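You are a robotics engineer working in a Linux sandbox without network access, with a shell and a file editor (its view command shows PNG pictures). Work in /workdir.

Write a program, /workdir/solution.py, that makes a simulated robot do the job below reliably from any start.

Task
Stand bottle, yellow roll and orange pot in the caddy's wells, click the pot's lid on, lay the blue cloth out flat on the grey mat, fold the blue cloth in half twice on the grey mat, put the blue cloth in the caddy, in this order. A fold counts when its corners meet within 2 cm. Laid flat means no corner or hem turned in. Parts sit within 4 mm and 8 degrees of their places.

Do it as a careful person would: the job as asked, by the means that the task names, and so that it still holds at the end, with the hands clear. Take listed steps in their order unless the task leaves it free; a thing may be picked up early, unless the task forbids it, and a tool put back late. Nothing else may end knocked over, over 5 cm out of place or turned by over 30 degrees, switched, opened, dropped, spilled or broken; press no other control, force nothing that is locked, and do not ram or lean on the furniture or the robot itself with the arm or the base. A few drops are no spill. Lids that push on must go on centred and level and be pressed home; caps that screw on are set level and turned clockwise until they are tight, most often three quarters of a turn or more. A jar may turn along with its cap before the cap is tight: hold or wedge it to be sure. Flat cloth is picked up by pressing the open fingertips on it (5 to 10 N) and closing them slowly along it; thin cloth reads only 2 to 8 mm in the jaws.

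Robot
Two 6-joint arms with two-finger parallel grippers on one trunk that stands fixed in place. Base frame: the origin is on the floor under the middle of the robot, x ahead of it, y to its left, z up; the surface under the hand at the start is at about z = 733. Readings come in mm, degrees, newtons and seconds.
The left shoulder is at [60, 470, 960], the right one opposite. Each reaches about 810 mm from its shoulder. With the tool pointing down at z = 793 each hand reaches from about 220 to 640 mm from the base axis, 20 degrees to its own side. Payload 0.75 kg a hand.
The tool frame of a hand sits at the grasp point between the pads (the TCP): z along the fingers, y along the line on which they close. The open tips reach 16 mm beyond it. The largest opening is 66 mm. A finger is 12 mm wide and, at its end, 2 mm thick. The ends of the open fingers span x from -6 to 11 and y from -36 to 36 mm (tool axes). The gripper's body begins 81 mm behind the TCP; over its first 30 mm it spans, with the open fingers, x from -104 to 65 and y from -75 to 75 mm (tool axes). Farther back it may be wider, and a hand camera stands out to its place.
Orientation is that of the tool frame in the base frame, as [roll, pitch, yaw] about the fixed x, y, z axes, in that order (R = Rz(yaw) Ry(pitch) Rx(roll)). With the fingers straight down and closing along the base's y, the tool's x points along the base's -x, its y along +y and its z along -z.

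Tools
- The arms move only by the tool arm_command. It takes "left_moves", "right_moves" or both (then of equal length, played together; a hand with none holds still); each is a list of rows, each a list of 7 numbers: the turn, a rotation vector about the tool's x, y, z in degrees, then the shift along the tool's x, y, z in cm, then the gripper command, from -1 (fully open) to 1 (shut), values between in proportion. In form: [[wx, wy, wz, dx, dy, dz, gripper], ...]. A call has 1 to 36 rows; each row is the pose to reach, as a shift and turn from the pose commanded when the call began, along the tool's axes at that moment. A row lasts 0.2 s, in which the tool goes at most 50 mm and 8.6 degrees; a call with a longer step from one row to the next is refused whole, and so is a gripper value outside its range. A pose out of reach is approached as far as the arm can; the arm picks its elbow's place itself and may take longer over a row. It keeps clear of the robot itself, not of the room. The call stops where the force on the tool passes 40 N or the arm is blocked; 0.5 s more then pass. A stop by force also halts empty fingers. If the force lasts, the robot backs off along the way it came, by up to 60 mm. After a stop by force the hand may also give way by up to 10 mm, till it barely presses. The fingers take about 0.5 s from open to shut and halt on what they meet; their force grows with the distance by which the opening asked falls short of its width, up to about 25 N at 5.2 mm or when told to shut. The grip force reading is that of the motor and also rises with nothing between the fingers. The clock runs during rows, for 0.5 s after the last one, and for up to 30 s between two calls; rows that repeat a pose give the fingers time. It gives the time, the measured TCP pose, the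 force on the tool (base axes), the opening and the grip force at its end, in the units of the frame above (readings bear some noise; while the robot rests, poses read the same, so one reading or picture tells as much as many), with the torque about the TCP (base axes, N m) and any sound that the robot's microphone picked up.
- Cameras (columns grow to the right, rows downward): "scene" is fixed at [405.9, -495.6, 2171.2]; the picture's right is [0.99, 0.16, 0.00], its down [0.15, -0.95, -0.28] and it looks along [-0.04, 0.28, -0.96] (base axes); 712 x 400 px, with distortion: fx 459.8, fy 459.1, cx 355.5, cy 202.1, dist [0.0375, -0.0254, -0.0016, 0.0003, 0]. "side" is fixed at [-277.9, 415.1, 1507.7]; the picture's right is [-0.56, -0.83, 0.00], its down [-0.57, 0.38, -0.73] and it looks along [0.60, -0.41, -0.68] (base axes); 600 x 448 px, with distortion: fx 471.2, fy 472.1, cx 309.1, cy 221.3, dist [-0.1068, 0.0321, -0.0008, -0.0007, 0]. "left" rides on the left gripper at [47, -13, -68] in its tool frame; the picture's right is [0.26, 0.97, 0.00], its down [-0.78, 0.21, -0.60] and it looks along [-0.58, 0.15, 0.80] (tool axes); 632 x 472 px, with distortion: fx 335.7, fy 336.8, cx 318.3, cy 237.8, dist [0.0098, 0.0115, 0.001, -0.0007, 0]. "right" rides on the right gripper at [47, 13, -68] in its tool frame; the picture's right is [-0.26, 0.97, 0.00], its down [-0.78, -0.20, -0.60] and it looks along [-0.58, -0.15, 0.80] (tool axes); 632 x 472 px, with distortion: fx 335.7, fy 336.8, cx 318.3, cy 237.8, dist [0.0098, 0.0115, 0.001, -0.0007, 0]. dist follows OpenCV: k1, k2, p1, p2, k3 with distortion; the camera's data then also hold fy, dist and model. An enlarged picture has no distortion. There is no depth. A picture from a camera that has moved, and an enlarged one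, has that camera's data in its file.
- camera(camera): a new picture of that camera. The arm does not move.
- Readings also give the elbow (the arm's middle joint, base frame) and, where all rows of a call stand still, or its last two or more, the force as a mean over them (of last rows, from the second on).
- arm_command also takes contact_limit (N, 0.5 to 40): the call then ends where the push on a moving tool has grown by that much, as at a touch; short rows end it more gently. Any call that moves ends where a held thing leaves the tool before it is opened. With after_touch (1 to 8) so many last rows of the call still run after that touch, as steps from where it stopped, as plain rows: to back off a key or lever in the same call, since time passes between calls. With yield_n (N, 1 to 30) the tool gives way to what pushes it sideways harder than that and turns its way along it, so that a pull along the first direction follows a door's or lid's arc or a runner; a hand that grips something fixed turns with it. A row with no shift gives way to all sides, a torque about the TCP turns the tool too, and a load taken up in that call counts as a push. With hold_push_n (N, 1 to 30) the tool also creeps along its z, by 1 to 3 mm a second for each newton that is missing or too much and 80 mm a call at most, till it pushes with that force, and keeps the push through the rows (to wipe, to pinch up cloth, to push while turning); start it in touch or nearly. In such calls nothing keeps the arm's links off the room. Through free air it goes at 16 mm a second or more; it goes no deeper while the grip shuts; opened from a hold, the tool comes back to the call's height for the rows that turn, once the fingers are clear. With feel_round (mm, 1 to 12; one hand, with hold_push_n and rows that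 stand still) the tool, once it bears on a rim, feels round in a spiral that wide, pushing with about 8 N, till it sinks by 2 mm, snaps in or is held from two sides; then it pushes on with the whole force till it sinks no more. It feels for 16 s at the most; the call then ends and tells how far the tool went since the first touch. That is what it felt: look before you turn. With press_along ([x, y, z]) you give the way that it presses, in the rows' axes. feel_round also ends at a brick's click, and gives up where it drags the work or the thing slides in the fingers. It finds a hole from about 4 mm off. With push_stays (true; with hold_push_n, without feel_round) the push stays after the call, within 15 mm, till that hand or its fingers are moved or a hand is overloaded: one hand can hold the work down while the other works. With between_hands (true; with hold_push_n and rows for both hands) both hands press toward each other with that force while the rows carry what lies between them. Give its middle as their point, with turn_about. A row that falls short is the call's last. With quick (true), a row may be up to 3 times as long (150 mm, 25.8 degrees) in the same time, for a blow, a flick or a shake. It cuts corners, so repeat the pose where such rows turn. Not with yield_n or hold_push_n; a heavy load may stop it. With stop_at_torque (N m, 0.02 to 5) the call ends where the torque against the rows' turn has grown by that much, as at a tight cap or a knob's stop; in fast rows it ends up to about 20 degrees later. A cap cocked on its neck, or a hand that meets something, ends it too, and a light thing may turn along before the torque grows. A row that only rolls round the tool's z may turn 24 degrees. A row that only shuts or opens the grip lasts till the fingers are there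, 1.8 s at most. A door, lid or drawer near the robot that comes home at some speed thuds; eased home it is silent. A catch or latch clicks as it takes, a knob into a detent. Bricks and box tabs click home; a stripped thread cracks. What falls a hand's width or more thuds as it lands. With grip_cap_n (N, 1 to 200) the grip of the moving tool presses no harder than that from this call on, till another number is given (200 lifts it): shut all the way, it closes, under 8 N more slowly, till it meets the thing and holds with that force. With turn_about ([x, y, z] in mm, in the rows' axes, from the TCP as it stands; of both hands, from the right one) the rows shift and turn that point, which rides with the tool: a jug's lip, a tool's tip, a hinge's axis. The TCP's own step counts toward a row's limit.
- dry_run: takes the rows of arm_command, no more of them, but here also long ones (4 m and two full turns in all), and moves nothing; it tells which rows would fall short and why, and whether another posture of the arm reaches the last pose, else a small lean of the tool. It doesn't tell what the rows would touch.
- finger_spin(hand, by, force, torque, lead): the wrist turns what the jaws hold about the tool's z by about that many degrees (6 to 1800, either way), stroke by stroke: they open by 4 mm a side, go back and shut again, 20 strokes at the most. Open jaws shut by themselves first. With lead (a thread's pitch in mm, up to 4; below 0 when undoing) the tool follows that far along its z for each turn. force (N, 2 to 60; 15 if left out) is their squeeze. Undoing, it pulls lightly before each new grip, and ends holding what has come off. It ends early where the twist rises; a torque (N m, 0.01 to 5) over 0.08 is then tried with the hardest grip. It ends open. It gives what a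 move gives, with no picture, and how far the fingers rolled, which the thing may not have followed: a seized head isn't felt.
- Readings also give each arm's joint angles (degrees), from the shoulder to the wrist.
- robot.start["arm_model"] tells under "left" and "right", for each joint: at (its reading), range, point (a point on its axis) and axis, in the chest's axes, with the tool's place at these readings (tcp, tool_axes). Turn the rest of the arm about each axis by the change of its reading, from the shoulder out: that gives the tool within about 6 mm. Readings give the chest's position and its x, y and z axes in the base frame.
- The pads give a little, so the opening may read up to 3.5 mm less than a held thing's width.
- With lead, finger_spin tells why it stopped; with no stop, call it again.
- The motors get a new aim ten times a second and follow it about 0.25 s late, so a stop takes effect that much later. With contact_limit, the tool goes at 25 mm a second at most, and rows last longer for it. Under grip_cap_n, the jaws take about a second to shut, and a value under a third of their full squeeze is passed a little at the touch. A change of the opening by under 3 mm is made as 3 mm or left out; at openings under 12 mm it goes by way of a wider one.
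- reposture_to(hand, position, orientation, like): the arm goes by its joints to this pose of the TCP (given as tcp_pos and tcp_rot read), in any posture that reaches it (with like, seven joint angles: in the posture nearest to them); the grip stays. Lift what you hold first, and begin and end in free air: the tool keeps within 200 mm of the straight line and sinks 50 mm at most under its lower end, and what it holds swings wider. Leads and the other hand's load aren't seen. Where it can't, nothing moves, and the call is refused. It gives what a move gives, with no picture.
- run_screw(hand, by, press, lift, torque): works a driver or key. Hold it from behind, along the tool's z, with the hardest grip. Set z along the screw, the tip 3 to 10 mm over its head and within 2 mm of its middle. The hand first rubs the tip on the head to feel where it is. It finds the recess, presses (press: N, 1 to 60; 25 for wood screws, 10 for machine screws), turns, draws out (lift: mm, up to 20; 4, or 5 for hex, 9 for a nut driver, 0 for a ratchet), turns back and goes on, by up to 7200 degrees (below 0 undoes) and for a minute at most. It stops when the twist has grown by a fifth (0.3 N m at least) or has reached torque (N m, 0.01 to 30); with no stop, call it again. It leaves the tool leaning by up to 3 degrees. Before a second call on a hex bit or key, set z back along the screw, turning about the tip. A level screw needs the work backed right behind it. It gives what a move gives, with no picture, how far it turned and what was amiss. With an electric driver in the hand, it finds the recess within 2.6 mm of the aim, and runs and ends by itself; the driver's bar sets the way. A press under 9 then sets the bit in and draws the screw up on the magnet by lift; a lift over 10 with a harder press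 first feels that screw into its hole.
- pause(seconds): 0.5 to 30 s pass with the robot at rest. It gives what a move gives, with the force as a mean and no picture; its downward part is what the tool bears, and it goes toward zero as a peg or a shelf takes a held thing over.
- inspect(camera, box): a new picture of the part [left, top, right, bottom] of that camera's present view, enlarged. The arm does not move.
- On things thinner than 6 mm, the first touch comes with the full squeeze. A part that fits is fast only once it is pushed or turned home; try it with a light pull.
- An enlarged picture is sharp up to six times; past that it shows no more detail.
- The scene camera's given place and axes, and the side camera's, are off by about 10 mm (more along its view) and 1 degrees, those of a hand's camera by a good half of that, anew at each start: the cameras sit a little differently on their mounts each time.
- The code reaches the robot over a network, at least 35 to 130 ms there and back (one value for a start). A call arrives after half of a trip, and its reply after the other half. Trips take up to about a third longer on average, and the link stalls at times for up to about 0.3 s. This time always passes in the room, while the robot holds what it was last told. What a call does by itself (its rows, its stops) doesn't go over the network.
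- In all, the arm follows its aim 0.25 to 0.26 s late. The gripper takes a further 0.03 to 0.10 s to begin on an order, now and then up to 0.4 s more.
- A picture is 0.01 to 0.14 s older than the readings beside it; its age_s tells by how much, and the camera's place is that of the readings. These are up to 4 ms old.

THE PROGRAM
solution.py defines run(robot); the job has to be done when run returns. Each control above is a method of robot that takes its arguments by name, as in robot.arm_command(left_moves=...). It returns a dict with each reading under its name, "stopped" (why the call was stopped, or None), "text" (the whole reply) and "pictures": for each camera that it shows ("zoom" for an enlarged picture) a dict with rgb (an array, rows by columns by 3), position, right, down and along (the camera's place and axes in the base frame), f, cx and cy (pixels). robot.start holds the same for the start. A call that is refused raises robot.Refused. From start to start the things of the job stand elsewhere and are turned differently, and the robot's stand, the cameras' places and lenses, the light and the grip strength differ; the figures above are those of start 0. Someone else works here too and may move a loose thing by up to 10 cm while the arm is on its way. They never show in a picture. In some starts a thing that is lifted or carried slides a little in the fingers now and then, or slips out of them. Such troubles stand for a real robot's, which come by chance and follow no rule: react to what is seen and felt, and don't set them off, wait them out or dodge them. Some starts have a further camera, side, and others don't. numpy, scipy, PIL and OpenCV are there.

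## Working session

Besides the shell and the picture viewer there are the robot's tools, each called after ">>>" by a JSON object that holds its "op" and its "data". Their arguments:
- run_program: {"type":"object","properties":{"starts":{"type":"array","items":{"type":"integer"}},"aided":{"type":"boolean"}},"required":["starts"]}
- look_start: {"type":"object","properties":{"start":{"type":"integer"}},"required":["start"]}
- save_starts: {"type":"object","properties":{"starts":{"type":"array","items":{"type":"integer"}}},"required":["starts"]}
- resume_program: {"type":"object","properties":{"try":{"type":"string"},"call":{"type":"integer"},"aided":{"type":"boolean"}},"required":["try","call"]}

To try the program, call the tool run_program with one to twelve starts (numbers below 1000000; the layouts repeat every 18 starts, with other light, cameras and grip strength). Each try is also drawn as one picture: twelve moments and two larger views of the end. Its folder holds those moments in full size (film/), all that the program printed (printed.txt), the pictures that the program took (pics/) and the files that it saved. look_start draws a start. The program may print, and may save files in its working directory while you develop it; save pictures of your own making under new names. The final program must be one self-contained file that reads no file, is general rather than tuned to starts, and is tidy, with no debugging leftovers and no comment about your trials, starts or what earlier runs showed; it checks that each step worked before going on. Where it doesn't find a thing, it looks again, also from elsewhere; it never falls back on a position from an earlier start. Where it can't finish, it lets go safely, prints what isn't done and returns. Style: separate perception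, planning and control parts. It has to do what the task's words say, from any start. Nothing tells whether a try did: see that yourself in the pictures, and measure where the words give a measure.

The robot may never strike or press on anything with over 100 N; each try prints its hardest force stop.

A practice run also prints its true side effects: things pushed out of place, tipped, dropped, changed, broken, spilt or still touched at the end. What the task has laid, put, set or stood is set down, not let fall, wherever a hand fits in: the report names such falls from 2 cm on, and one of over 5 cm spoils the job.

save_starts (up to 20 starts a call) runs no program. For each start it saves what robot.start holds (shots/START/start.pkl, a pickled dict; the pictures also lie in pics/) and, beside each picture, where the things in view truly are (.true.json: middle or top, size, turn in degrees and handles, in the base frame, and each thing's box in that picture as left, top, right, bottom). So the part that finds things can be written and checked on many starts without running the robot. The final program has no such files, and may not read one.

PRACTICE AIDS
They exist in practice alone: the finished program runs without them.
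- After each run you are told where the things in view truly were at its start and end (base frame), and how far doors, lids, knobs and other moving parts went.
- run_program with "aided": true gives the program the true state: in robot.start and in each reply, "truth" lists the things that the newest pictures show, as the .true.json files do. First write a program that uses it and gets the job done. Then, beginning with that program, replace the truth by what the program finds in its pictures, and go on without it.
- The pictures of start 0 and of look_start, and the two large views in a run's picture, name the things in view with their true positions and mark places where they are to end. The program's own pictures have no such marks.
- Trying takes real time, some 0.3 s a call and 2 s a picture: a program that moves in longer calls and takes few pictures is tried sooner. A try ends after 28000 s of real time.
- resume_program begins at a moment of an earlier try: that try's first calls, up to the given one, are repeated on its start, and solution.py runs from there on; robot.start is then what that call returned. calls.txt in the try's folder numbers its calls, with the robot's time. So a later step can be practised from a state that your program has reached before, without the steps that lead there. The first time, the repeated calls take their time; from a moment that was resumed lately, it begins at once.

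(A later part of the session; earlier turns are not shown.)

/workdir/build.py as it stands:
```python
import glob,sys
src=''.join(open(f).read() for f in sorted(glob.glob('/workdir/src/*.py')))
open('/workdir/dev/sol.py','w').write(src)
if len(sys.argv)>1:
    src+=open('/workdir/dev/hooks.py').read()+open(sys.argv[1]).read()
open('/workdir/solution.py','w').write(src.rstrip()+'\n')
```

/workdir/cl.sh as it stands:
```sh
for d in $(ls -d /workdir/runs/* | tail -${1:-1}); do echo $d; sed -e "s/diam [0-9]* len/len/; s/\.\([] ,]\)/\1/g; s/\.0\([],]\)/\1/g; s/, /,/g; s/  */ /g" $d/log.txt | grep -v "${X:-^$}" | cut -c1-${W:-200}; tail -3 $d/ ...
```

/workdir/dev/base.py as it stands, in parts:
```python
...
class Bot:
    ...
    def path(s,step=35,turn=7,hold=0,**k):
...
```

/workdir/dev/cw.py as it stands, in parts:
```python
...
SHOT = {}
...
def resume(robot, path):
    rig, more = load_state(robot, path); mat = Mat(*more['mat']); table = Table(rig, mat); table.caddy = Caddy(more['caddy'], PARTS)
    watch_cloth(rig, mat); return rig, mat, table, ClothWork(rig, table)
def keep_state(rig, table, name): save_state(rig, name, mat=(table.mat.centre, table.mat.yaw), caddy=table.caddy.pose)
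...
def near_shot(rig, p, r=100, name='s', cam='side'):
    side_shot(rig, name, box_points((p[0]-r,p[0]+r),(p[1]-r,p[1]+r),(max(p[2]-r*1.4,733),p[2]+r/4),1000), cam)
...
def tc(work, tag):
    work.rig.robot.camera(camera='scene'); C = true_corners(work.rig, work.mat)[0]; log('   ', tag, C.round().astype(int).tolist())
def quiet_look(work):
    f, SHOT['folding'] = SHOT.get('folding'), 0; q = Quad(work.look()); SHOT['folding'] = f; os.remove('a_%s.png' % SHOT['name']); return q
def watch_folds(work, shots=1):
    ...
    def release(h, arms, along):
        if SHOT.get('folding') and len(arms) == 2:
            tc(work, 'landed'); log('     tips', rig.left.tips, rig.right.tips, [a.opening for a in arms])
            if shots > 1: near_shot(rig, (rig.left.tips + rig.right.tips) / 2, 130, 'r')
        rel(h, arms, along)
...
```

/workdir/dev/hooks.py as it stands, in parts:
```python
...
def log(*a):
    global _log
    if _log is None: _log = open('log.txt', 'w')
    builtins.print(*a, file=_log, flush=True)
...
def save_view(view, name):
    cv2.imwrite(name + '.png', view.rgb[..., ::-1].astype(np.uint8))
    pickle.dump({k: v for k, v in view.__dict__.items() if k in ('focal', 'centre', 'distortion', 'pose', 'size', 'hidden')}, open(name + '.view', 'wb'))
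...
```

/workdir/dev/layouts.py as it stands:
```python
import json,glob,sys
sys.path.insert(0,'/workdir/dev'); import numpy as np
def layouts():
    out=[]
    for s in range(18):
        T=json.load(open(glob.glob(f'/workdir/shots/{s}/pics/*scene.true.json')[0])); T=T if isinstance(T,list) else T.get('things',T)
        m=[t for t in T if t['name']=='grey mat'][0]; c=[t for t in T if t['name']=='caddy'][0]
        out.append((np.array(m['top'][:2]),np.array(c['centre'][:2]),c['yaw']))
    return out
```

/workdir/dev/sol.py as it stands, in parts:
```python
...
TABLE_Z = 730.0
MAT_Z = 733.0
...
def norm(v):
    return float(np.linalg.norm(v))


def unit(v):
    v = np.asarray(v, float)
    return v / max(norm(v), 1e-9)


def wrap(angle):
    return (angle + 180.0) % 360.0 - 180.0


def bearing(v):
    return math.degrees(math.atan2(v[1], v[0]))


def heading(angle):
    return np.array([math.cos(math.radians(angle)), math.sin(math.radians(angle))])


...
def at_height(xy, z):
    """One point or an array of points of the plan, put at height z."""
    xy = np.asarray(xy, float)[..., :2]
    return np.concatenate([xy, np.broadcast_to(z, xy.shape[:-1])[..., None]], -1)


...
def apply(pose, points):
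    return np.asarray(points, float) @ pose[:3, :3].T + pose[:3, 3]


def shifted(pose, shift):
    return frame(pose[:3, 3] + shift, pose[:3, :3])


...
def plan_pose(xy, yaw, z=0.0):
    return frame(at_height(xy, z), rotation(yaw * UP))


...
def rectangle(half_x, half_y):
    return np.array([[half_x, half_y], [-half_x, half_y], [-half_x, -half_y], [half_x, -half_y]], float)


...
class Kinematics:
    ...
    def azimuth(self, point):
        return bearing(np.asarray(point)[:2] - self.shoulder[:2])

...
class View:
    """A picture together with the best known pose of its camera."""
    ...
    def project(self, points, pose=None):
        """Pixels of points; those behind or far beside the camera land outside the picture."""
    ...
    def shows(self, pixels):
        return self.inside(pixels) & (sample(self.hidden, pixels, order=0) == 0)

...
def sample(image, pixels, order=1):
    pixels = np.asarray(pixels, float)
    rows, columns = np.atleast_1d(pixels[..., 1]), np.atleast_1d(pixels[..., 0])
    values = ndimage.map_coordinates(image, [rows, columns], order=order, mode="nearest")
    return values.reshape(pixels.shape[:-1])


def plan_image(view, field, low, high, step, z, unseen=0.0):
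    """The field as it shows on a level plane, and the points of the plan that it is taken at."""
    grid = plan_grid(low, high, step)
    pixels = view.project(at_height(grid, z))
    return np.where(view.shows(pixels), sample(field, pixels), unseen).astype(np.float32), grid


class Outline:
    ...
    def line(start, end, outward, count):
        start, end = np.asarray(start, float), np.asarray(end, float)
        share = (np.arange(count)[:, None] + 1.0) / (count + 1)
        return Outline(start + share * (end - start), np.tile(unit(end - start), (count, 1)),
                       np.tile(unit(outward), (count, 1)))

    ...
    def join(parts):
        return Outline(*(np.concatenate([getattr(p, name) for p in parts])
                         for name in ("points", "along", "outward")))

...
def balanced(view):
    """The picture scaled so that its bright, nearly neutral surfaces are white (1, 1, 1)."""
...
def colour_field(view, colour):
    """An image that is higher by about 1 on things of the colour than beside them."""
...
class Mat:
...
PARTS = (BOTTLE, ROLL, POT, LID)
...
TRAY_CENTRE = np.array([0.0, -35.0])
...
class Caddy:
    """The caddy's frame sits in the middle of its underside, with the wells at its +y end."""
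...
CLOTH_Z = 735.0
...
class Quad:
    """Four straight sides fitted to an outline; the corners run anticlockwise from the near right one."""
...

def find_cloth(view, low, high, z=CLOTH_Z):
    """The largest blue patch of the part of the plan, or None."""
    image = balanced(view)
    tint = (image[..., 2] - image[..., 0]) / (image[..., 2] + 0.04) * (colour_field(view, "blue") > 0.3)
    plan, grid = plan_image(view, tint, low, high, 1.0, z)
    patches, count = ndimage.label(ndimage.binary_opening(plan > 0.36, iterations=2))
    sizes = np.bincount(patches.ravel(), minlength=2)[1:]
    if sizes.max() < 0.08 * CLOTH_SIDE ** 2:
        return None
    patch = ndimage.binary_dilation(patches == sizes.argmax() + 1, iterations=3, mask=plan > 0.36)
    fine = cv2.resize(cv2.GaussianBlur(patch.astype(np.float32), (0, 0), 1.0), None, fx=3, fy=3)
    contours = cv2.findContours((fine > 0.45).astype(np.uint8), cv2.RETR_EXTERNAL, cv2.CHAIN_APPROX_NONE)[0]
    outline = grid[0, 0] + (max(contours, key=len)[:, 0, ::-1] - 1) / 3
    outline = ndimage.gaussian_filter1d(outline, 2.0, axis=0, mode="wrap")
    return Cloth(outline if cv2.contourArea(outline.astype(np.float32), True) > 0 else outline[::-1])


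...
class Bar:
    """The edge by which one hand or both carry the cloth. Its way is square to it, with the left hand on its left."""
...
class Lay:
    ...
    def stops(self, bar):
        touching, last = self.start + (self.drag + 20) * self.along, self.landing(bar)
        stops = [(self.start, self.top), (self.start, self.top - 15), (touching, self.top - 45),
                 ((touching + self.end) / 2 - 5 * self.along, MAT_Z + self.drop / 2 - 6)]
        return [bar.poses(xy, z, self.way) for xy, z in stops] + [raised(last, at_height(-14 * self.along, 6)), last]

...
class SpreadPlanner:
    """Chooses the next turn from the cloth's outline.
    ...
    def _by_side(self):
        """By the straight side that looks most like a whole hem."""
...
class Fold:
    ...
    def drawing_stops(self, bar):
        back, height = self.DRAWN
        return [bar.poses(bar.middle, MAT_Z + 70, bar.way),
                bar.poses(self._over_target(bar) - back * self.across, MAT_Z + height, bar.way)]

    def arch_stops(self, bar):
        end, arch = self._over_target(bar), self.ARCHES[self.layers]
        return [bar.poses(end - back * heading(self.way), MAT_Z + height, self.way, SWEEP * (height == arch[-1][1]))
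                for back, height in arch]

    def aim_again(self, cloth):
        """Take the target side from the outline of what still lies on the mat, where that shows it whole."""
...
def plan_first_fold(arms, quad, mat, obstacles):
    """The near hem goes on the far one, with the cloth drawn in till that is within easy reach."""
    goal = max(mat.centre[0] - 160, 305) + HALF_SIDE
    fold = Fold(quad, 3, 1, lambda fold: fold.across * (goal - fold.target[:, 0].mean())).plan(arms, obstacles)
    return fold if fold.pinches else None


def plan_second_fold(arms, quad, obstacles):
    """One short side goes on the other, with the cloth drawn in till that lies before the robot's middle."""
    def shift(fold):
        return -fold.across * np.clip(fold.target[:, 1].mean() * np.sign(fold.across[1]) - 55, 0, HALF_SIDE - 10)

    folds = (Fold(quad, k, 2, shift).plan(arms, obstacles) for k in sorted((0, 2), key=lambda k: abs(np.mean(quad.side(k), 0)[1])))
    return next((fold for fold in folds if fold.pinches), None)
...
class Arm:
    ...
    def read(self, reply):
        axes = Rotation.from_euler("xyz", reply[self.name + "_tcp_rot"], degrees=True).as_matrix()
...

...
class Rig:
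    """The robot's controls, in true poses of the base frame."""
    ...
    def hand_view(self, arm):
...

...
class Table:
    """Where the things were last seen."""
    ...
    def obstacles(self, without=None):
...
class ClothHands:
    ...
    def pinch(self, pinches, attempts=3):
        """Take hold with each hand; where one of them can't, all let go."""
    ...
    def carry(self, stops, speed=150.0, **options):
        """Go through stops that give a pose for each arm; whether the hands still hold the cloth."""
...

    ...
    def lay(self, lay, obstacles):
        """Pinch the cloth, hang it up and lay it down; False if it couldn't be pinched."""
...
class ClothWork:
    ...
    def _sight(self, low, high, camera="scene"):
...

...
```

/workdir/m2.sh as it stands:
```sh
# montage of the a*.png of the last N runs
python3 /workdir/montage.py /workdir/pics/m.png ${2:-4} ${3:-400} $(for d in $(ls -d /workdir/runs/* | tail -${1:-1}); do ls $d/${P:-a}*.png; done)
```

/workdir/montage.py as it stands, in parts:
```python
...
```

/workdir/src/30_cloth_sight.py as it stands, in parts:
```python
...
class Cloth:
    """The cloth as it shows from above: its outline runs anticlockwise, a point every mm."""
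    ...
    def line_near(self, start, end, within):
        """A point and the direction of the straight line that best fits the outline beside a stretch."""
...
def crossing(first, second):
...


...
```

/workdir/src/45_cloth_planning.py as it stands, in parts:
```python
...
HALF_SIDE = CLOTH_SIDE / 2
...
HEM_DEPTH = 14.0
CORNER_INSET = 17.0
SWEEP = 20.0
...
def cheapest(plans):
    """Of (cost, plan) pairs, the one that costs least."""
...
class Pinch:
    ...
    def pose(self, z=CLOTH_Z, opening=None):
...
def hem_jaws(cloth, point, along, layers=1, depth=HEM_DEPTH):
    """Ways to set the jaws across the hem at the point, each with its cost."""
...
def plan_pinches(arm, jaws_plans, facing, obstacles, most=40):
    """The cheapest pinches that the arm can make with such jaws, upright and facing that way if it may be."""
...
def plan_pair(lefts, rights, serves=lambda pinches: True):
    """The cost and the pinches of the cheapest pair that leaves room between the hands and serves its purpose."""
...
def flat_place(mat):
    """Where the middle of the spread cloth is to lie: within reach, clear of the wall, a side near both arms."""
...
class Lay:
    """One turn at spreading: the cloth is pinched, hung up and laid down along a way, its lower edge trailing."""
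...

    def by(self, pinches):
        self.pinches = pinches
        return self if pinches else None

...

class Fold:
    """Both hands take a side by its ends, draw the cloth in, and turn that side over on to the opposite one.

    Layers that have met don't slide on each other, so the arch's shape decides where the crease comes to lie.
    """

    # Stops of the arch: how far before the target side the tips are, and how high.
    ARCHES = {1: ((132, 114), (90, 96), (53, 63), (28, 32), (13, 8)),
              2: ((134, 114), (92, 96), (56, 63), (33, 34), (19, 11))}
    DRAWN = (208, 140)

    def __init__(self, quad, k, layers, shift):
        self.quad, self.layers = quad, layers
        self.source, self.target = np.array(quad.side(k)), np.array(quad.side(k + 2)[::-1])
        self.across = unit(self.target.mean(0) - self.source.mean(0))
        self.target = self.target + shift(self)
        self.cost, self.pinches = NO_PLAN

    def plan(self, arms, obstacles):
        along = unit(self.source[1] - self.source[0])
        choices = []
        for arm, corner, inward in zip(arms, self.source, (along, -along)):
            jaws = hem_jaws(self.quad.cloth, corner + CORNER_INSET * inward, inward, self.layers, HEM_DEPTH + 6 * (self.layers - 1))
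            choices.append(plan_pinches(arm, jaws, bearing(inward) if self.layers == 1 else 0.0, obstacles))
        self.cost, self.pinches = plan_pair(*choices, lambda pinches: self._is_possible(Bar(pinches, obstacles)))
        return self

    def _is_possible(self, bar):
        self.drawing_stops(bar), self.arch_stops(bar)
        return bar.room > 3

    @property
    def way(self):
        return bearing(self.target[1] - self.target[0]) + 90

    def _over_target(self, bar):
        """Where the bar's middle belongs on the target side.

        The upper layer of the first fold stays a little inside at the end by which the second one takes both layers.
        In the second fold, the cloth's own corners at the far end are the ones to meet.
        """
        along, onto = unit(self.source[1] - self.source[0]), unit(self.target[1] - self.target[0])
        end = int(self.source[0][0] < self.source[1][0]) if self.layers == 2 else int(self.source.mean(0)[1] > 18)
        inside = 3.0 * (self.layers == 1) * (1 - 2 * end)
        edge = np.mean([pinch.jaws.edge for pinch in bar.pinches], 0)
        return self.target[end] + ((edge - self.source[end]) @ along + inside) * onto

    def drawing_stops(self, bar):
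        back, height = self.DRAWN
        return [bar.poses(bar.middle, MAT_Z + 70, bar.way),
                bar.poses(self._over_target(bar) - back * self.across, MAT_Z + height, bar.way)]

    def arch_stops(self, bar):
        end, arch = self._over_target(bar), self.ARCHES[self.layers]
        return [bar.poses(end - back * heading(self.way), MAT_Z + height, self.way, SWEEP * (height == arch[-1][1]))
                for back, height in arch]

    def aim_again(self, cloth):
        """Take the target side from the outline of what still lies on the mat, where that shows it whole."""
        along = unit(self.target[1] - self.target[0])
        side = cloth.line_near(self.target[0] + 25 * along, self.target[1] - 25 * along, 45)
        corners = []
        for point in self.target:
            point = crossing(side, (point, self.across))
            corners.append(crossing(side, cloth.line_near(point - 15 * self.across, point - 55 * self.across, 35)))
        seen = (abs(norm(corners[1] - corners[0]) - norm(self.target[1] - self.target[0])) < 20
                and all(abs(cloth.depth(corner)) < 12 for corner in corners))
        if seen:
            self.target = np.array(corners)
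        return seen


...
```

```bash
cd /workdir && cat > dev/e42.py <<'EOF'
exec(open('/workdir/dev/cw.py').read())
def fold(work, fold, tag):
    hands, rig = work.hands, work.rig
    if not hands.pinch(fold.pinches): return
    bar = Bar(fold.pinches, work.table.obstacles()); R=[]
    def look(t):
        for k,arm in enumerate(bar.arms):
            v=rig.hand_view(arm); n='h_%s_%s%d'%(tag,t,k); save_view(v,n); R.append((n,fold.target.copy(),fold.source.copy(),fold.way,arm.pose,[(p.jaws.anchor,p.jaws.way,p.jaws.depth) for p in fold.pinches]))
            cv2.imwrite('a_%03d%s.png'%(rig.robot.n,t),v.rgb[...,::-1].astype(np.uint8))
        tc(work,t); log('     tips', rig.left.tips, rig.right.tips); pickle.dump(R,open('R%s.pkl'%tag,'wb'))
    if tag=='2': look('p')
    hands.carry(fold.drawing_stops(bar), speed=90)
    around = np.concatenate([fold.target + 50 * fold.across, fold.target - 75 * fold.across])
    cloth = work._sight(around.min(0) - 35, around.max(0) + 35)
    fold.aim_again(cloth); stops=fold.arch_stops(bar)
    hands.carry(stops[:1], speed=100, pressing=True); tc(work,'top'); log('     tips', rig.left.tips, rig.right.tips)
    hands.carry(stops[1:-1], speed=100, pressing=True); look('a')
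    hands.carry(stops[-1:], speed=100, pressing=True); look('b')
    hands.release(bar.arms, heading(fold.way))
def run(robot):
    rig,mat,table,work=resume(robot,'/workdir/runs/035_start2/flat.pkl'); watch_folds(work,0); ob=table.obstacles()
    pl=SpreadPlanner(rig.arms,mat); pl.cloth,pl.obstacles=quiet_look(work).cloth,ob; pl.stalled=1; work.hands.lay(pl._by_side(),ob)
    q=quiet_look(work); SHOT['folding']=1
    fold(work,plan_first_fold(rig.arms,q,mat,ob),'1'); q=Quad(work.look()); keep_state(rig,table,'fold1')
    fold(work,plan_second_fold(rig.arms,q,ob),'2'); c=work.look(); near_shot(rig,at_height(c.centre,745),110)
EOF
python3 build.py dev/e42.py
```

```text
(no output)
```

>>> {"op": "resume_program", "data": {"try": "035_start2", "call": 573, "aided": true}}

```text
start 2: the program ran to its end; ended at 784 s after 70 calls; force stops 0; side effects: none; picture: runs/054_start2/film.png
truly, at the start (base frame, mm): caddy middle [476.0, -285.0, 745.0], turned 93.0 degrees; small cleaner bottle middle [351.0, 305.0, 782.0], turned 11.0 degrees; bag roll middle [495.0, 275.0, 772.0], turned 150.0 degrees; shard pot middle [299.0, 460.0, 760.0], turned 9.0 degrees; shard pot lid middle [477.0, 379.0, 743.0], turned 96.0 degrees; blue cloth middle [643.0, 373.0, 747.0], its own corners [[682.0, 446.0, 731.0], [636.0, 381.0, 731.0], [554.0, 298.0, 731.0], [687.0, 349.0, 731.0]], 20% lying open; grey mat top [475.0, 29.0, 733.0], turned -90.0 degrees; caddy top [511.0, -283.0, 734.0], turned 93.0 degrees
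truly, at the end (base frame, mm): caddy middle [476.0, -283.0, 745.0], turned 92.0 degrees; small cleaner bottle middle [381.0, -357.0, 786.0], turned 50.0 degrees; bag roll middle [376.0, -209.0, 776.0], turned 84.0 degrees; shard pot middle [377.0, -281.0, 764.0], turned -44.0 degrees; shard pot lid middle [377.0, -281.0, 801.0], turned 94.0 degrees; blue cloth middle [378.0, 7.0, 739.0], its own corners [[441.0, 78.0, 757.0], [442.0, 65.0, 751.0], [458.0, 72.0, 735.0], [450.0, 68.0, 740.0]], 27% lying open; grey mat top [475.0, 29.0, 733.0], turned -90.0 degrees; caddy top [511.0, -282.0, 734.0], turned 92.0 degrees; blue tablet carton middle [268.0, -555.0, 738.0], turned 3.0 degrees
```

```bash
cd /workdir && bash cl.sh 1; bash m2.sh 1 4 440
```

```text
/workdir/runs/054_start2
LOOK 576 0.97 spread 0.98 len [287 282 296 296] skew 4 blunt [5.2 1.3 2.7 0.6] wav 3.5 c [-17 13]
 ._pinch l1 y-85 l4 -> 1.9 r1 y94 l4 -> 1.4
LOOK 591 0.99 spread 0.99 len [287 294 296 290] skew 3 blunt [1.1 0.6 4.8 3.4] wav 3.5 c [-21 17]
 ._pinch l1 y-87 l4 -> 1.5 r1 y92 l4 -> 1.9
LOOK 599 0.69 spread 0.36 len [105 294 106 292] skew 4 blunt [ 0.5 4.2 4 -0 ] wav 2.4 c [-71 16] gaps [235 391 290 290 365 251] [[263,-116,881],[455,-99,747],[455,190,735],[252,173,881]]
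 aim True [[463,192],[464,-102]] -> [[458,190],[458,-100]]
 top [[326,-102,855],[447,-98,747],[464,193,735],[326,187,856]]
 tips [324.6 177.4 848 ] [324.1 -82.1 846.4]
 a [[430,-102,773],[448,-98,746],[465,193,735],[430,187,773]]
 tips [427.9 176.5 764.6] [427.8 -82.9 763.1]
 b [[444,-101,749],[453,-98,742],[462,196,735],[444,186,749]]
 tips [441.9 176.4 740.6] [441.6 -82.6 738.7]
 landed [[444,-101,749],[453,-98,742],[462,196,735],[444,186,749]]
 tips [441.9 176.4 740.6] [441.6 -82.6 738.7] [1.5,1.9]
LOOK 614 0.5 spread 0.51 len [146 295 146 297] skew 1 blunt [ 0.3 2.5 3.1 -0.1] wav 4.1 c [-88 22] gaps [ 3 294 289 294 289 11] [[456,-99,742],[454,-99,740],[463,194,735],[454,189,740]]
saved fold1 at call 614 real 74
 ._pinch l2 y-30 l28 -> 2.4 r2 y0 l-4 -> 2.4
 p [[441,-80,749],[445,-78,738],[456,187,735],[448,182,740]]
 tips [342.2 -71.3 740.4] [433.6 -78.5 736.1]
LOOK 627 0.37 spread 0.17 len [145 111 148 120] skew 6 blunt [ 0.2 36.4 3.3 -0.1] wav 37.0 c [-97 -21] gaps [ 11 254 247 247 241 10] [[440,-145,884],[443,-145,873],[455,59,735],[447,55,740]]
 aim True [[315,63],[462,60]] -> [[310,68],[457,60]]
 top [[435,-72,861],[438,-73,850],[457,57,735],[448,53,740]]
 tips [326.5 -68.9 846.1] [426.7 -72.9 847.7]
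 a [[442,25,780],[446,26,769],[459,56,735],[450,53,741]]
 tips [332.6 25.7 771.6] [433.5 26.6 767 ]
 b [[442,37,756],[447,41,745],[461,68,735],[452,65,740]]
 tips [334.3 40.5 749.6] [435 41.7 742.9]
 landed [[442,37,756],[447,41,746],[461,68,735],[452,65,740]]
 tips [334.3 40.5 749.6] [435 41.7 742.9] [2.4,2.4]
LOOK 642 0.27 spread 0.26 len [151 150 154 148] skew 5 blunt [ 1.9 0.2 15.3 8.2] wav 4.9 c [-97 -18] gaps [14 28 22 24 14 10] [[442,76,757],[443,63,751],[459,70,735],[451,66,740]]
```

View /workdir/pics/m.png

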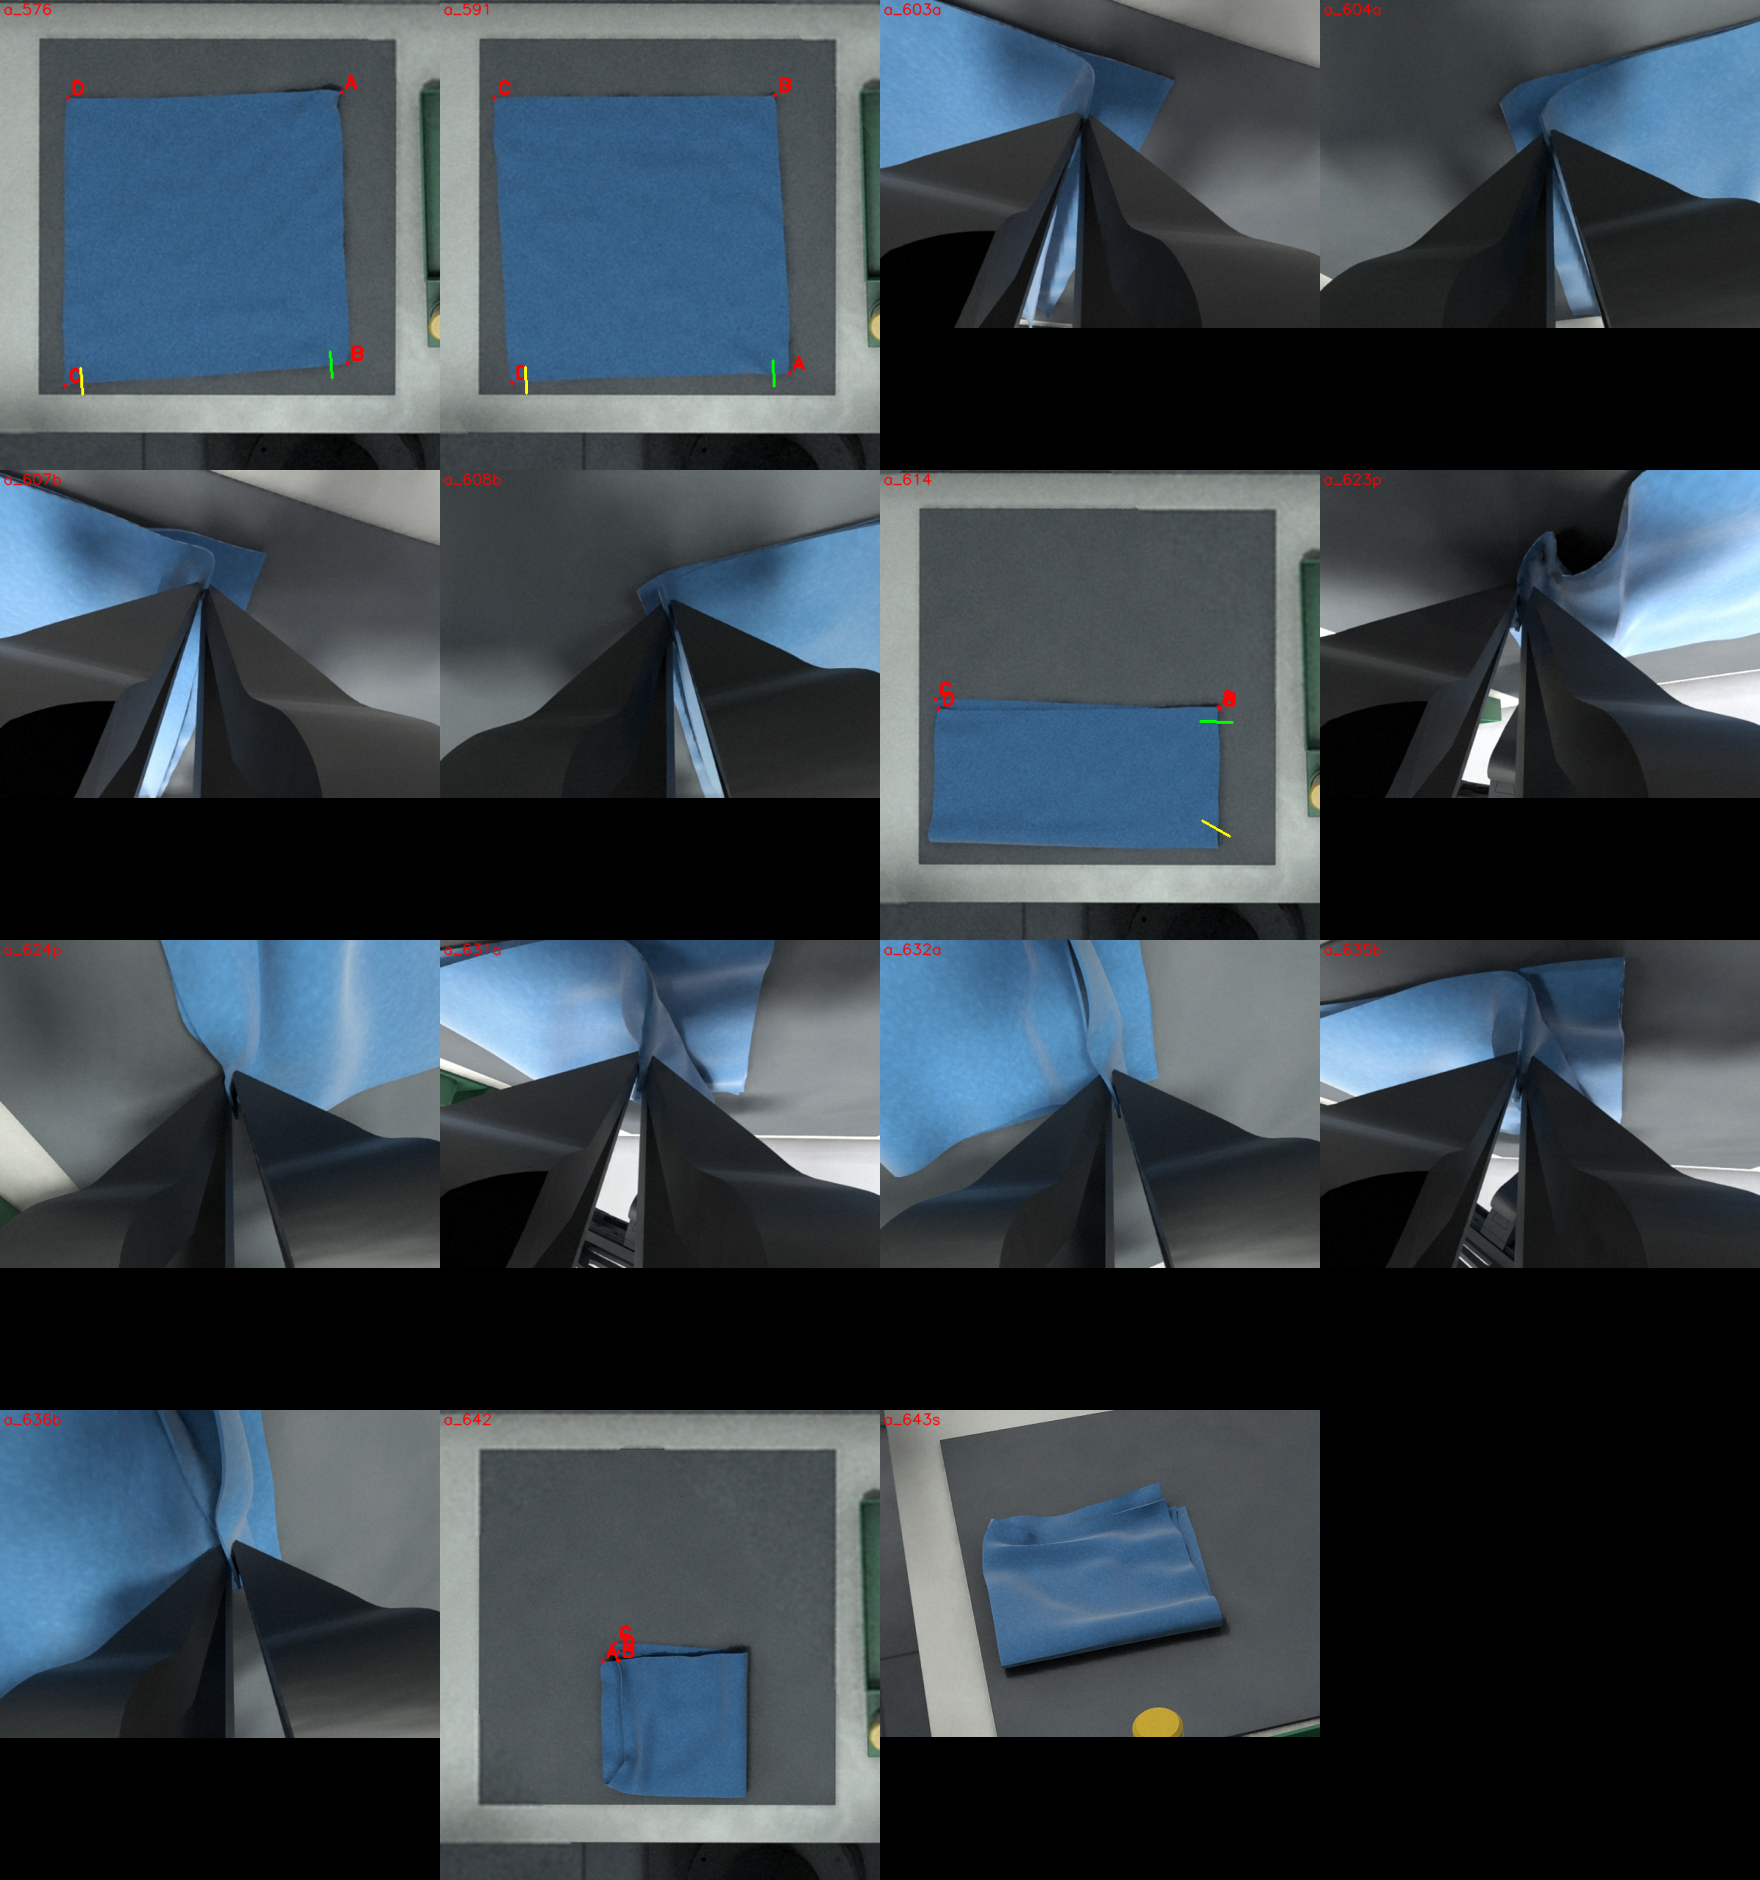

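```bash
cd /workdir && python3 - <<'EOF'
import re
p='src/30_cloth_sight.py'; s=open(p).read()
s=s.replace('''def find_cloth(view, low, high, z=CLOTH_Z):
    """The largest blue patch of the part of the plan, or None."""
    image = balanced(view)
    tint = (image[..., 2] - image[..., 0]) / (image[..., 2] + 0.04) * (colour_field(view, "blue") > 0.3)
    plan, grid = plan_image(view, tint, low, high, 1.0, z)
    patches, count = ndimage.label(ndimage.binary_opening(plan > 0.36, iterations=2))
''','''def cloth_field(view):
    """An image that is over 1 on the blue cloth, in light and shade alike."""
    image = balanced(view)
    return (image[..., 2] - image[..., 0]) / (image[..., 2] + 0.04) * (colour_field(view, "blue") > 0.3) / 0.36


def find_corner(view, near, ahead, outward, z=CLOTH_Z):
    """How far a corner's hem lies ahead of the point and its side outward of it; nan for what doesn't show."""
    steps = np.arange(-35.0, 35.0, 0.5)
    pixels = view.project(at_height(near + steps[:, None, None] * ahead + steps[:, None] * outward, z))
    shown = view.shows(pixels)
    blue = ndimage.binary_opening(shown & (sample(cloth_field(view), pixels) > 1), iterations=2)

    def border(blue, shown, start, end):
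        last = len(steps) - 1 - blue[::-1].argmax(0)
        bare = shown[np.minimum(last + 4, len(steps) - 1), np.arange(len(steps))] & (last < len(steps) - 4)
        good = blue.any(0) & bare & (steps > start) & (steps < end)
        return float(np.median(steps[last[good]])) if good.sum() > 6 else np.nan

    side = border(blue.T, shown.T, -12, 12)
    hem = border(blue, shown, np.nan_to_num(side) - 30, np.nan_to_num(side) - 6)
    return np.array([hem, border(blue.T, shown.T, hem - 13, hem - 3)])


def find_cloth(view, low, high, z=CLOTH_Z):
    """The largest blue patch of the part of the plan, or None."""
    plan, grid = plan_image(view, cloth_field(view), low, high, 1.0, z)
    patches, count = ndimage.label(ndimage.binary_opening(plan > 1, iterations=2))
''').replace("mask=plan > 0.36","mask=plan > 1")
open(p,'w').write(s)
EOF
python3 build.py; cat > dev/lv.py <<'EOF'
import sys,pickle; sys.path.insert(0,'/workdir/dev')
from sol import *
np.set_printoptions(precision=1,suppress=True,linewidth=170)
def load_view(p):
    v=View.__new__(View); v.__dict__.update(pickle.load(open(p+'.view','rb'))); v.rgb=cv2.imread(p+'.png')[...,::-1].astype(np.float32); v.fields={}; return v
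EOF
cat > dev/t41.py <<'EOF'
from lv import *
d=sys.argv[1]; ims=[]
for t in '12':
  for n,target,source,way,H,J in pickle.load(open(f'{d}/R{t}.pkl','rb')):
    v=load_view(f'{d}/{n}'); k=int(n[-1]); ahead=heading(way); out=unit(target[k]-target[1-k]); near=target[k]
    if n[-2]=='p': near=source[k]; ahead=-ahead
    r=find_corner(v,near,ahead,out); print(n,r,near+r[0]*ahead+np.nan_to_num(r[1])*out)
    st=np.arange(-50,50,.33); px=v.project(at_height(near-st[:,None,None]*ahead+st[:,None]*out,CLOTH_Z)).astype(np.float32)
    im=cv2.remap(v.rgb,px[...,0],px[...,1],cv2.INTER_LINEAR)[...,::-1].copy(); im[~v.shows(px)]*=(.5,.5,2); im=im.clip(0,255).astype(np.uint8)
    if np.isfinite(r[0]): cv2.line(im,(0,int(150-3*r[0])),(300,int(150-3*r[0])),(0,255,255))
    if np.isfinite(r[1]): cv2.line(im,(int(150+3*r[1]),0),(int(150+3*r[1]),300),(0,255,255))
    cv2.putText(im,n,(5,15),0,.5,(0,0,255)); ims.append(im)
cv2.imwrite('/workdir/pics/m.png',np.vstack([np.hstack(ims[i:i+5]) for i in (0,5)]))
EOF
cd dev && python3 t41.py ../runs/054_start2
```

```text
h_1_a0 [5. 2.] [463.  191.6]
h_1_a1 [-9. -4.] [449.  -96.2]
h_1_b0 [2.  4.5] [460.  194.1]
h_1_b1 [-6.5 -3.5] [451.5 -96.7]
h_2_p0 [-30.  nan] [311.9 -67.7]
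h_2_p1 [nan nan] [nan nan]
h_2_a0 [2.5 nan] [310.4  70.6]
h_2_a1 [-3.5  nan] [456.7  56.5]
h_2_b0 [ 7.5 -2. ] [312.7  75.5]
h_2_b1 [nan nan] [nan nan]
```

View /workdir/pics/m.png

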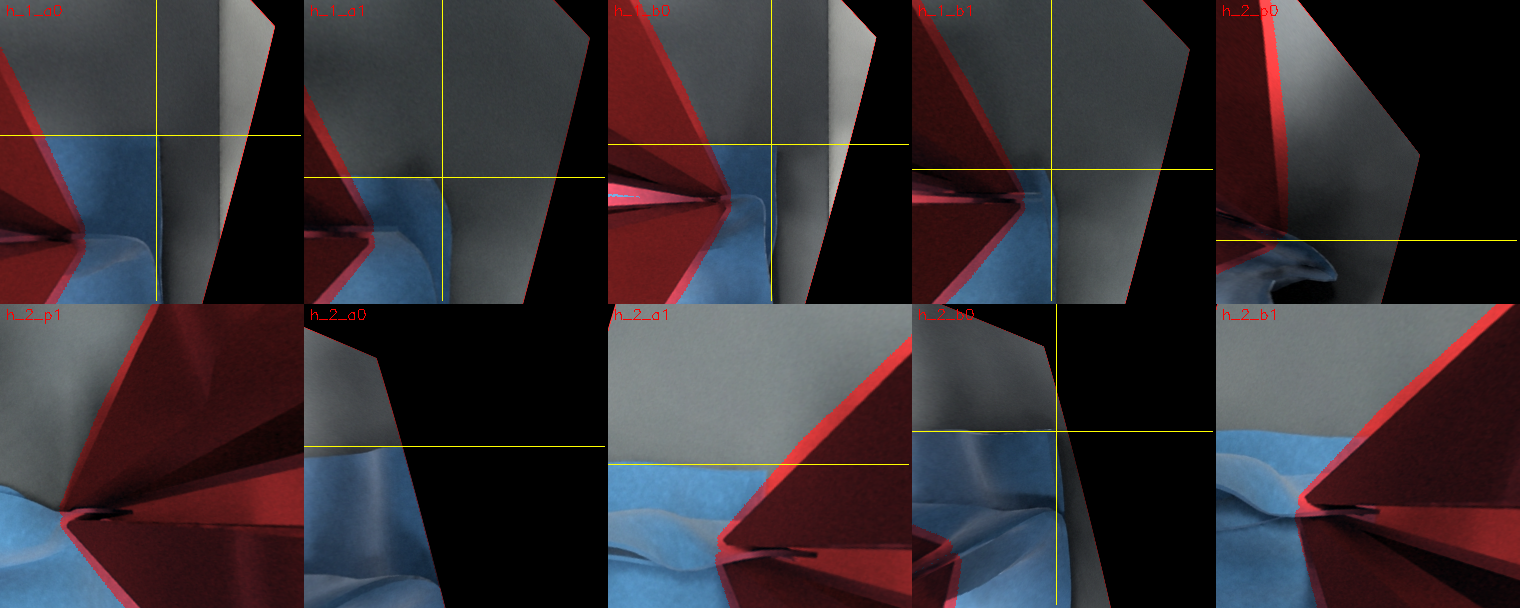

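```bash
cd /workdir && rm -rf src_bak3 && cp -r src src_bak3 && python3 - <<'EOF'
p='src/30_cloth_sight.py'; s=open(p).read()
s=s.replace("steps = np.arange(-35.0, 35.0, 0.5)","steps = np.arange(-45.0, 45.0, 0.5)").replace("np.nan_to_num(side) - 30, np.nan_to_num(side) - 6","np.nan_to_num(side) - 40, np.nan_to_num(side) - 6")
s=s.replace('''def find_cloth(view, low''','''def cloth_share(view, points):
    """The share of the points that the picture shows on blue cloth."""
    pixels = view.project(points)
    shown = view.shows(pixels)
    return float((sample(cloth_field(view), pixels)[shown] > 1).mean()) if shown.any() else 0.0


def find_cloth(view, low''')
open(p,'w').write(s)

p='src/45_cloth_planning.py'; s=open(p).read()
i=s.index('class Fold:')
s=s[:i]+'''class Fold:
    """Both hands take a side by its ends, draw the cloth in, and turn that side over on to the opposite one.

    Layers that have met don't slide on each other, so the arch's height decides where the crease comes to lie.
    Sides and lifts are kept as pairs: for the left hand's end, then for the right hand's.
    """

    # Stops of the arch, by the layers held: how far before the target side the tips are, and how high.
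    ARCHES = {1: ((132, 114), (90, 96), (53, 63), (28, 32), (13, 8)),
              2: ((136, 114), (96, 96), (62, 63), (40, 34), (25, 11))}
    DRAWN = (208, 140)
    DEPTHS = {1: HEM_DEPTH, 2: 20.0}
    INSIDE = 6.0

    def __init__(self, quad, k, layers, end):
        self.quad, self.layers, self.end = quad, layers, end
        self.source, self.target = np.array(quad.side(k)), np.array(quad.side(k + 2)[::-1])
        self.across = unit(self.target.mean(0) - self.source.mean(0))
        self.crease, self.lifts, self.pinches = k, np.zeros(2), None

    def plan(self, arms, shift, obstacles):
        """Choose the pinches for a fold that is made so far from where the cloth now lies; whether there are any."""
        self.target = self.target + shift
        along, choices = unit(self.source[1] - self.source[0]), []
        for arm, corner, inward in zip(arms, self.source, (along, -along)):
            jaws = hem_jaws(self.quad.cloth, corner + CORNER_INSET * inward, inward, self.layers, self.DEPTHS[self.layers])
            choices.append(plan_pinches(arm, jaws, bearing(inward), obstacles))
        self.pinches = plan_pair(*choices, lambda pinches: self._is_possible(Bar(pinches, obstacles)))[1]
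        return self.pinches is not None

    def _is_possible(self, bar):
        self.drawing_stops(bar), self.arch_stops(bar)
        return bar.room > 3

    @property
    def way(self):
        return bearing(self.target[1] - self.target[0]) + 90

    def outward(self, end):
        return unit(self.target[end] - self.target[1 - end])

    def _over_target(self, bar):
        """Where the bar's middle belongs on the target side, reckoned from the end whose corners matter most.

        The first fold leaves its upper layer a little inside at that end: the second one then takes
        both layers there, and the lower one has the longer way round the new crease.
        """
        edge = np.mean([pinch.jaws.edge for pinch in bar.pinches], 0)
        inset = (edge - self.source[self.end]) @ unit(self.source[1 - self.end] - self.source[self.end])
        return self.target[self.end] - (inset + self.INSIDE * (self.layers == 1)) * self.outward(self.end)

    def drawing_stops(self, bar):
        back, height = self.DRAWN
        return [bar.poses(bar.middle, MAT_Z + 70, bar.way),
                bar.poses(self._over_target(bar) - back * self.across, MAT_Z + height, bar.way)]

    def arch_stops(self, bar):
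        arch, stops = self.ARCHES[self.layers], []
        for back, height in arch:
            last = height == arch[-1][1]
            poses = bar.poses(self._over_target(bar) - back * self.across, MAT_Z + height, self.way, SWEEP * last)
            for pinch, corner, lift in zip(bar.pinches, self.source, self.lifts):
                deeper = (pinch.jaws.anchor - corner) @ heading(bar.way) - self.DEPTHS[self.layers]
                rise = (lift - deeper / 2) * (not last) * height / arch[0][1]
                poses[pinch.arm] = shifted(poses[pinch.arm], at_height(-deeper * self.across, rise))
            stops.append(poses)
        return stops

    def aim_again(self, cloth):
        """Take the target side from the outline of what still lies on the mat, where that shows it whole."""
        along = unit(self.target[1] - self.target[0])
        side = cloth.line_near(self.target[0] + 25 * along, self.target[1] - 25 * along, 45)
        corners = []
        for point in self.target:
            point = crossing(side, (point, self.across))
            corners.append(crossing(side, cloth.line_near(point - 15 * self.across, point - 55 * self.across, 35)))
        if (abs(norm(corners[1] - corners[0]) - norm(self.target[1] - self.target[0])) < 20
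                and all(abs(cloth.depth(corner)) < 12 for corner in corners)):
            self.target = np.array(corners)

    def follow(self, offsets):
        """Move the target's ends by what the hands' cameras saw: so far ahead and so far outward."""
        self.target = self.target + [ahead * heading(self.way) + out * self.outward(end)
                                     for end, (ahead, out) in enumerate(np.nan_to_num(offsets))]


def second_fold_side(mat):
    """The short side that lies nearer to the robot's middle: 0 for the right one, 2 for the left one."""
    return 0 if mat.centre[1] > 0 else 2


def plan_first_fold(arms, quad, mat, obstacles):
    """The near hem goes on the far one, with the cloth drawn in till that is within easy reach."""
    fold = Fold(quad, 3, 1, int(second_fold_side(mat) == 0))
    goal = np.array([max(mat.centre[0] - 155, 305) + HALF_SIDE, flat_place(mat)[1]])
    shift = fold.across * (goal - fold.target.mean(0))[0]
    return fold if fold.plan(arms, shift, obstacles) else None


def plan_second_fold(arms, quad, mat, obstacles):
    """One short side goes on the other, with the cloth drawn in till that lies before the robot's middle."""
    for k in (second_fold_side(mat), 2 - second_fold_side(mat)):
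        fold = Fold(quad, k, 2, int(k == 0))
        shift = -fold.across * np.clip(fold.target[:, 1].mean() * np.sign(fold.across[1]) - 55, 0, HALF_SIDE - 10)
        if fold.plan(arms, shift, obstacles):
            return fold
    return None


# =============================================================================
# Planning: laying the folded cloth in the tray
# =============================================================================

def plan_stowing(arm, quad, crease, caddy, obstacles):
    """The arm takes the folded cloth by the middle of its last crease and trails it into the tray."""
    start, end = quad.side(crease)
    depth, middle, lays = 24.0, caddy.point(TRAY_CENTRE)[:2], []
    jaws = hem_jaws(quad.cloth, (start + end) / 2, unit(end - start), 4, depth)
    for cost, pinch in plan_pinches(arm, jaws, arm.kinematics.azimuth(at_height(start, 0)), obstacles, 6):
        for turn, backwards in itertools.product((0, 90, 180, 270), (False, True)):
            along = bearing(caddy.pose[:2, 0]) + turn
            lay = Lay("stow", middle + (HALF_SIDE / 2 - depth - 4) * heading(along), along + 180 * backwards,
                      HALF_SIDE - depth + 12, 0, backwards=backwards).by([pinch])
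            bar = Bar([pinch], obstacles, bearing(start - end) + 90)
            lay.stops(bar)
            lays.append((cost + 15 * backwards + 0.05 * abs(wrap(lay.way - bar.way)) + 5 * max(0.0, 9 - bar.room) ** 2, lay))
    return cheapest(lays)[1]
'''
s=s.replace('''    def by(self, pinches):''','''    def by(self, pinches):''')
open(p,'w').write(s)
EOF
python3 build.py; cat > dev/t40.py <<'EOF'
import sys,pickle,time; sys.path.insert(0,'/workdir/dev')
from layouts import *; from sol import *
np.set_printoptions(precision=0,suppress=True)
def setup(s):
    class R: start=pickle.load(open(f'/workdir/shots/{s}/start.pkl','rb'))
    rig=Rig(R); m,c,y=layouts()[s]; mat=Mat(m,0.0); table=Table(rig,mat); table.caddy=Caddy(plan_pose(c,y,TABLE_Z),PARTS); return rig,mat,table
def rect(c,hx,hy,yaw=0): return Cloth(apply(plan_pose(c,yaw),at_height(rectangle(hx,hy),0))[:,:2])
def ps(P): return P and ' '.join('%d/%d'%(round(wrap(p.yaw)),p.lean) for p in P)
if __name__=='__main__':
  for s in map(int,sys.argv[1:]):
    rig,mat,table=setup(s); ob=table.obstacles(); c=flat_place(mat); t=time.time(); out=[s,mat.centre]
    cl=rect(c,146.5,146.5); pl=SpreadPlanner(rig.arms,mat); pl.cloth,pl.obstacles=cl,ob
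    for st in (0,1): pl.stalled=st; l=pl._by_side(); out+=['| lay',l and ps(l.pinches)]
    f=plan_first_fold(rig.arms,Quad(cl),mat,ob); out+=['| f1',f and ps(f.pinches)]
    if f:
        for dy in (-10,10,0):
            g=plan_second_fold(rig.arms,Quad(rect(f.target.mean(0)+(-72,dy),72,146.5)),mat,ob); out+=['| f2',g and round(g.source[0][1]),g and ps(g.pinches)]
        if g:
            l=plan_stowing(rig.right,Quad(rect(g.target.mean(0)-72*g.across,74,74)),g.crease,table.caddy,ob); out+=['| st',l and (ps(l.pinches),round(wrap(bearing(l.along)-layouts()[s][2])),round(wrap(l.way-bearing(l.along))))]
    print(*out,'%.1f'%(time.time()-t),flush=True)
EOF
cd dev; (python3 t40.py 0 2 4 6 9 > /tmp/o1 &) ; python3 t40.py 10 12 13 16; sleep 5; cat /tmp/o1
```

```text
10 [425. -21.] | lay -90/0 90/4 | lay -90/0 90/4 | f1 -90/0 90/4 | f2 None None | f2 None None | f2 None None 1.4
12 [425. -21.] | lay -90/0 90/4 | lay -90/0 90/4 | f1 -90/0 90/4 | f2 None None | f2 None None | f2 None None 1.2
13 [475. -21.] | lay -90/0 90/4 | lay -90/0 90/4 | f1 -90/0 90/4 | f2 108 0/-4 30/32 | f2 None None | f2 None None 1.2
16 [525. -21.] | lay -90/0 90/4 | lay -90/0 90/4 | f1 -90/0 90/4 | f2 None None | f2 None None | f2 None None 1.2
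0 [425.  29.] | lay -90/0 90/4 | lay -90/0 90/4 | f1 -90/0 90/4 | f2 None None | f2 None None | f2 None None 1.3
2 [475.  29.] | lay -90/0 90/4 | lay -90/0 90/4 | f1 -90/0 90/4 | f2 -106 -30/32 0/-4 | f2 -86 -30/32 0/-4 | f2 -96 -30/32 0/-4 | st ('0/8', 0, 0) 1.7
4 [425. -71.] | lay -90/0 90/4 | lay -90/0 90/4 | f1 -90/0 90/4 | f2 58 0/-8 15/28 | f2 None None | f2 None None 1.3
6 [475.  29.] | lay -90/0 90/4 | lay -90/0 90/4 | f1 -90/0 90/4 | f2 None None | f2 -86 -30/28 0/-8 | f2 -96 -30/28 0/-8 | st ('0/0', -90, 0) 2.0
9 [475.  29.] | lay -90/0 90/4 | lay -90/0 90/4 | f1 -90/0 90/4 | f2 -106 -30/32 0/-4 | f2 -86 -30/28 0/-8 | f2 -96 -30/28 0/-8 | st ('0/0', -90, 0) 1.7
```

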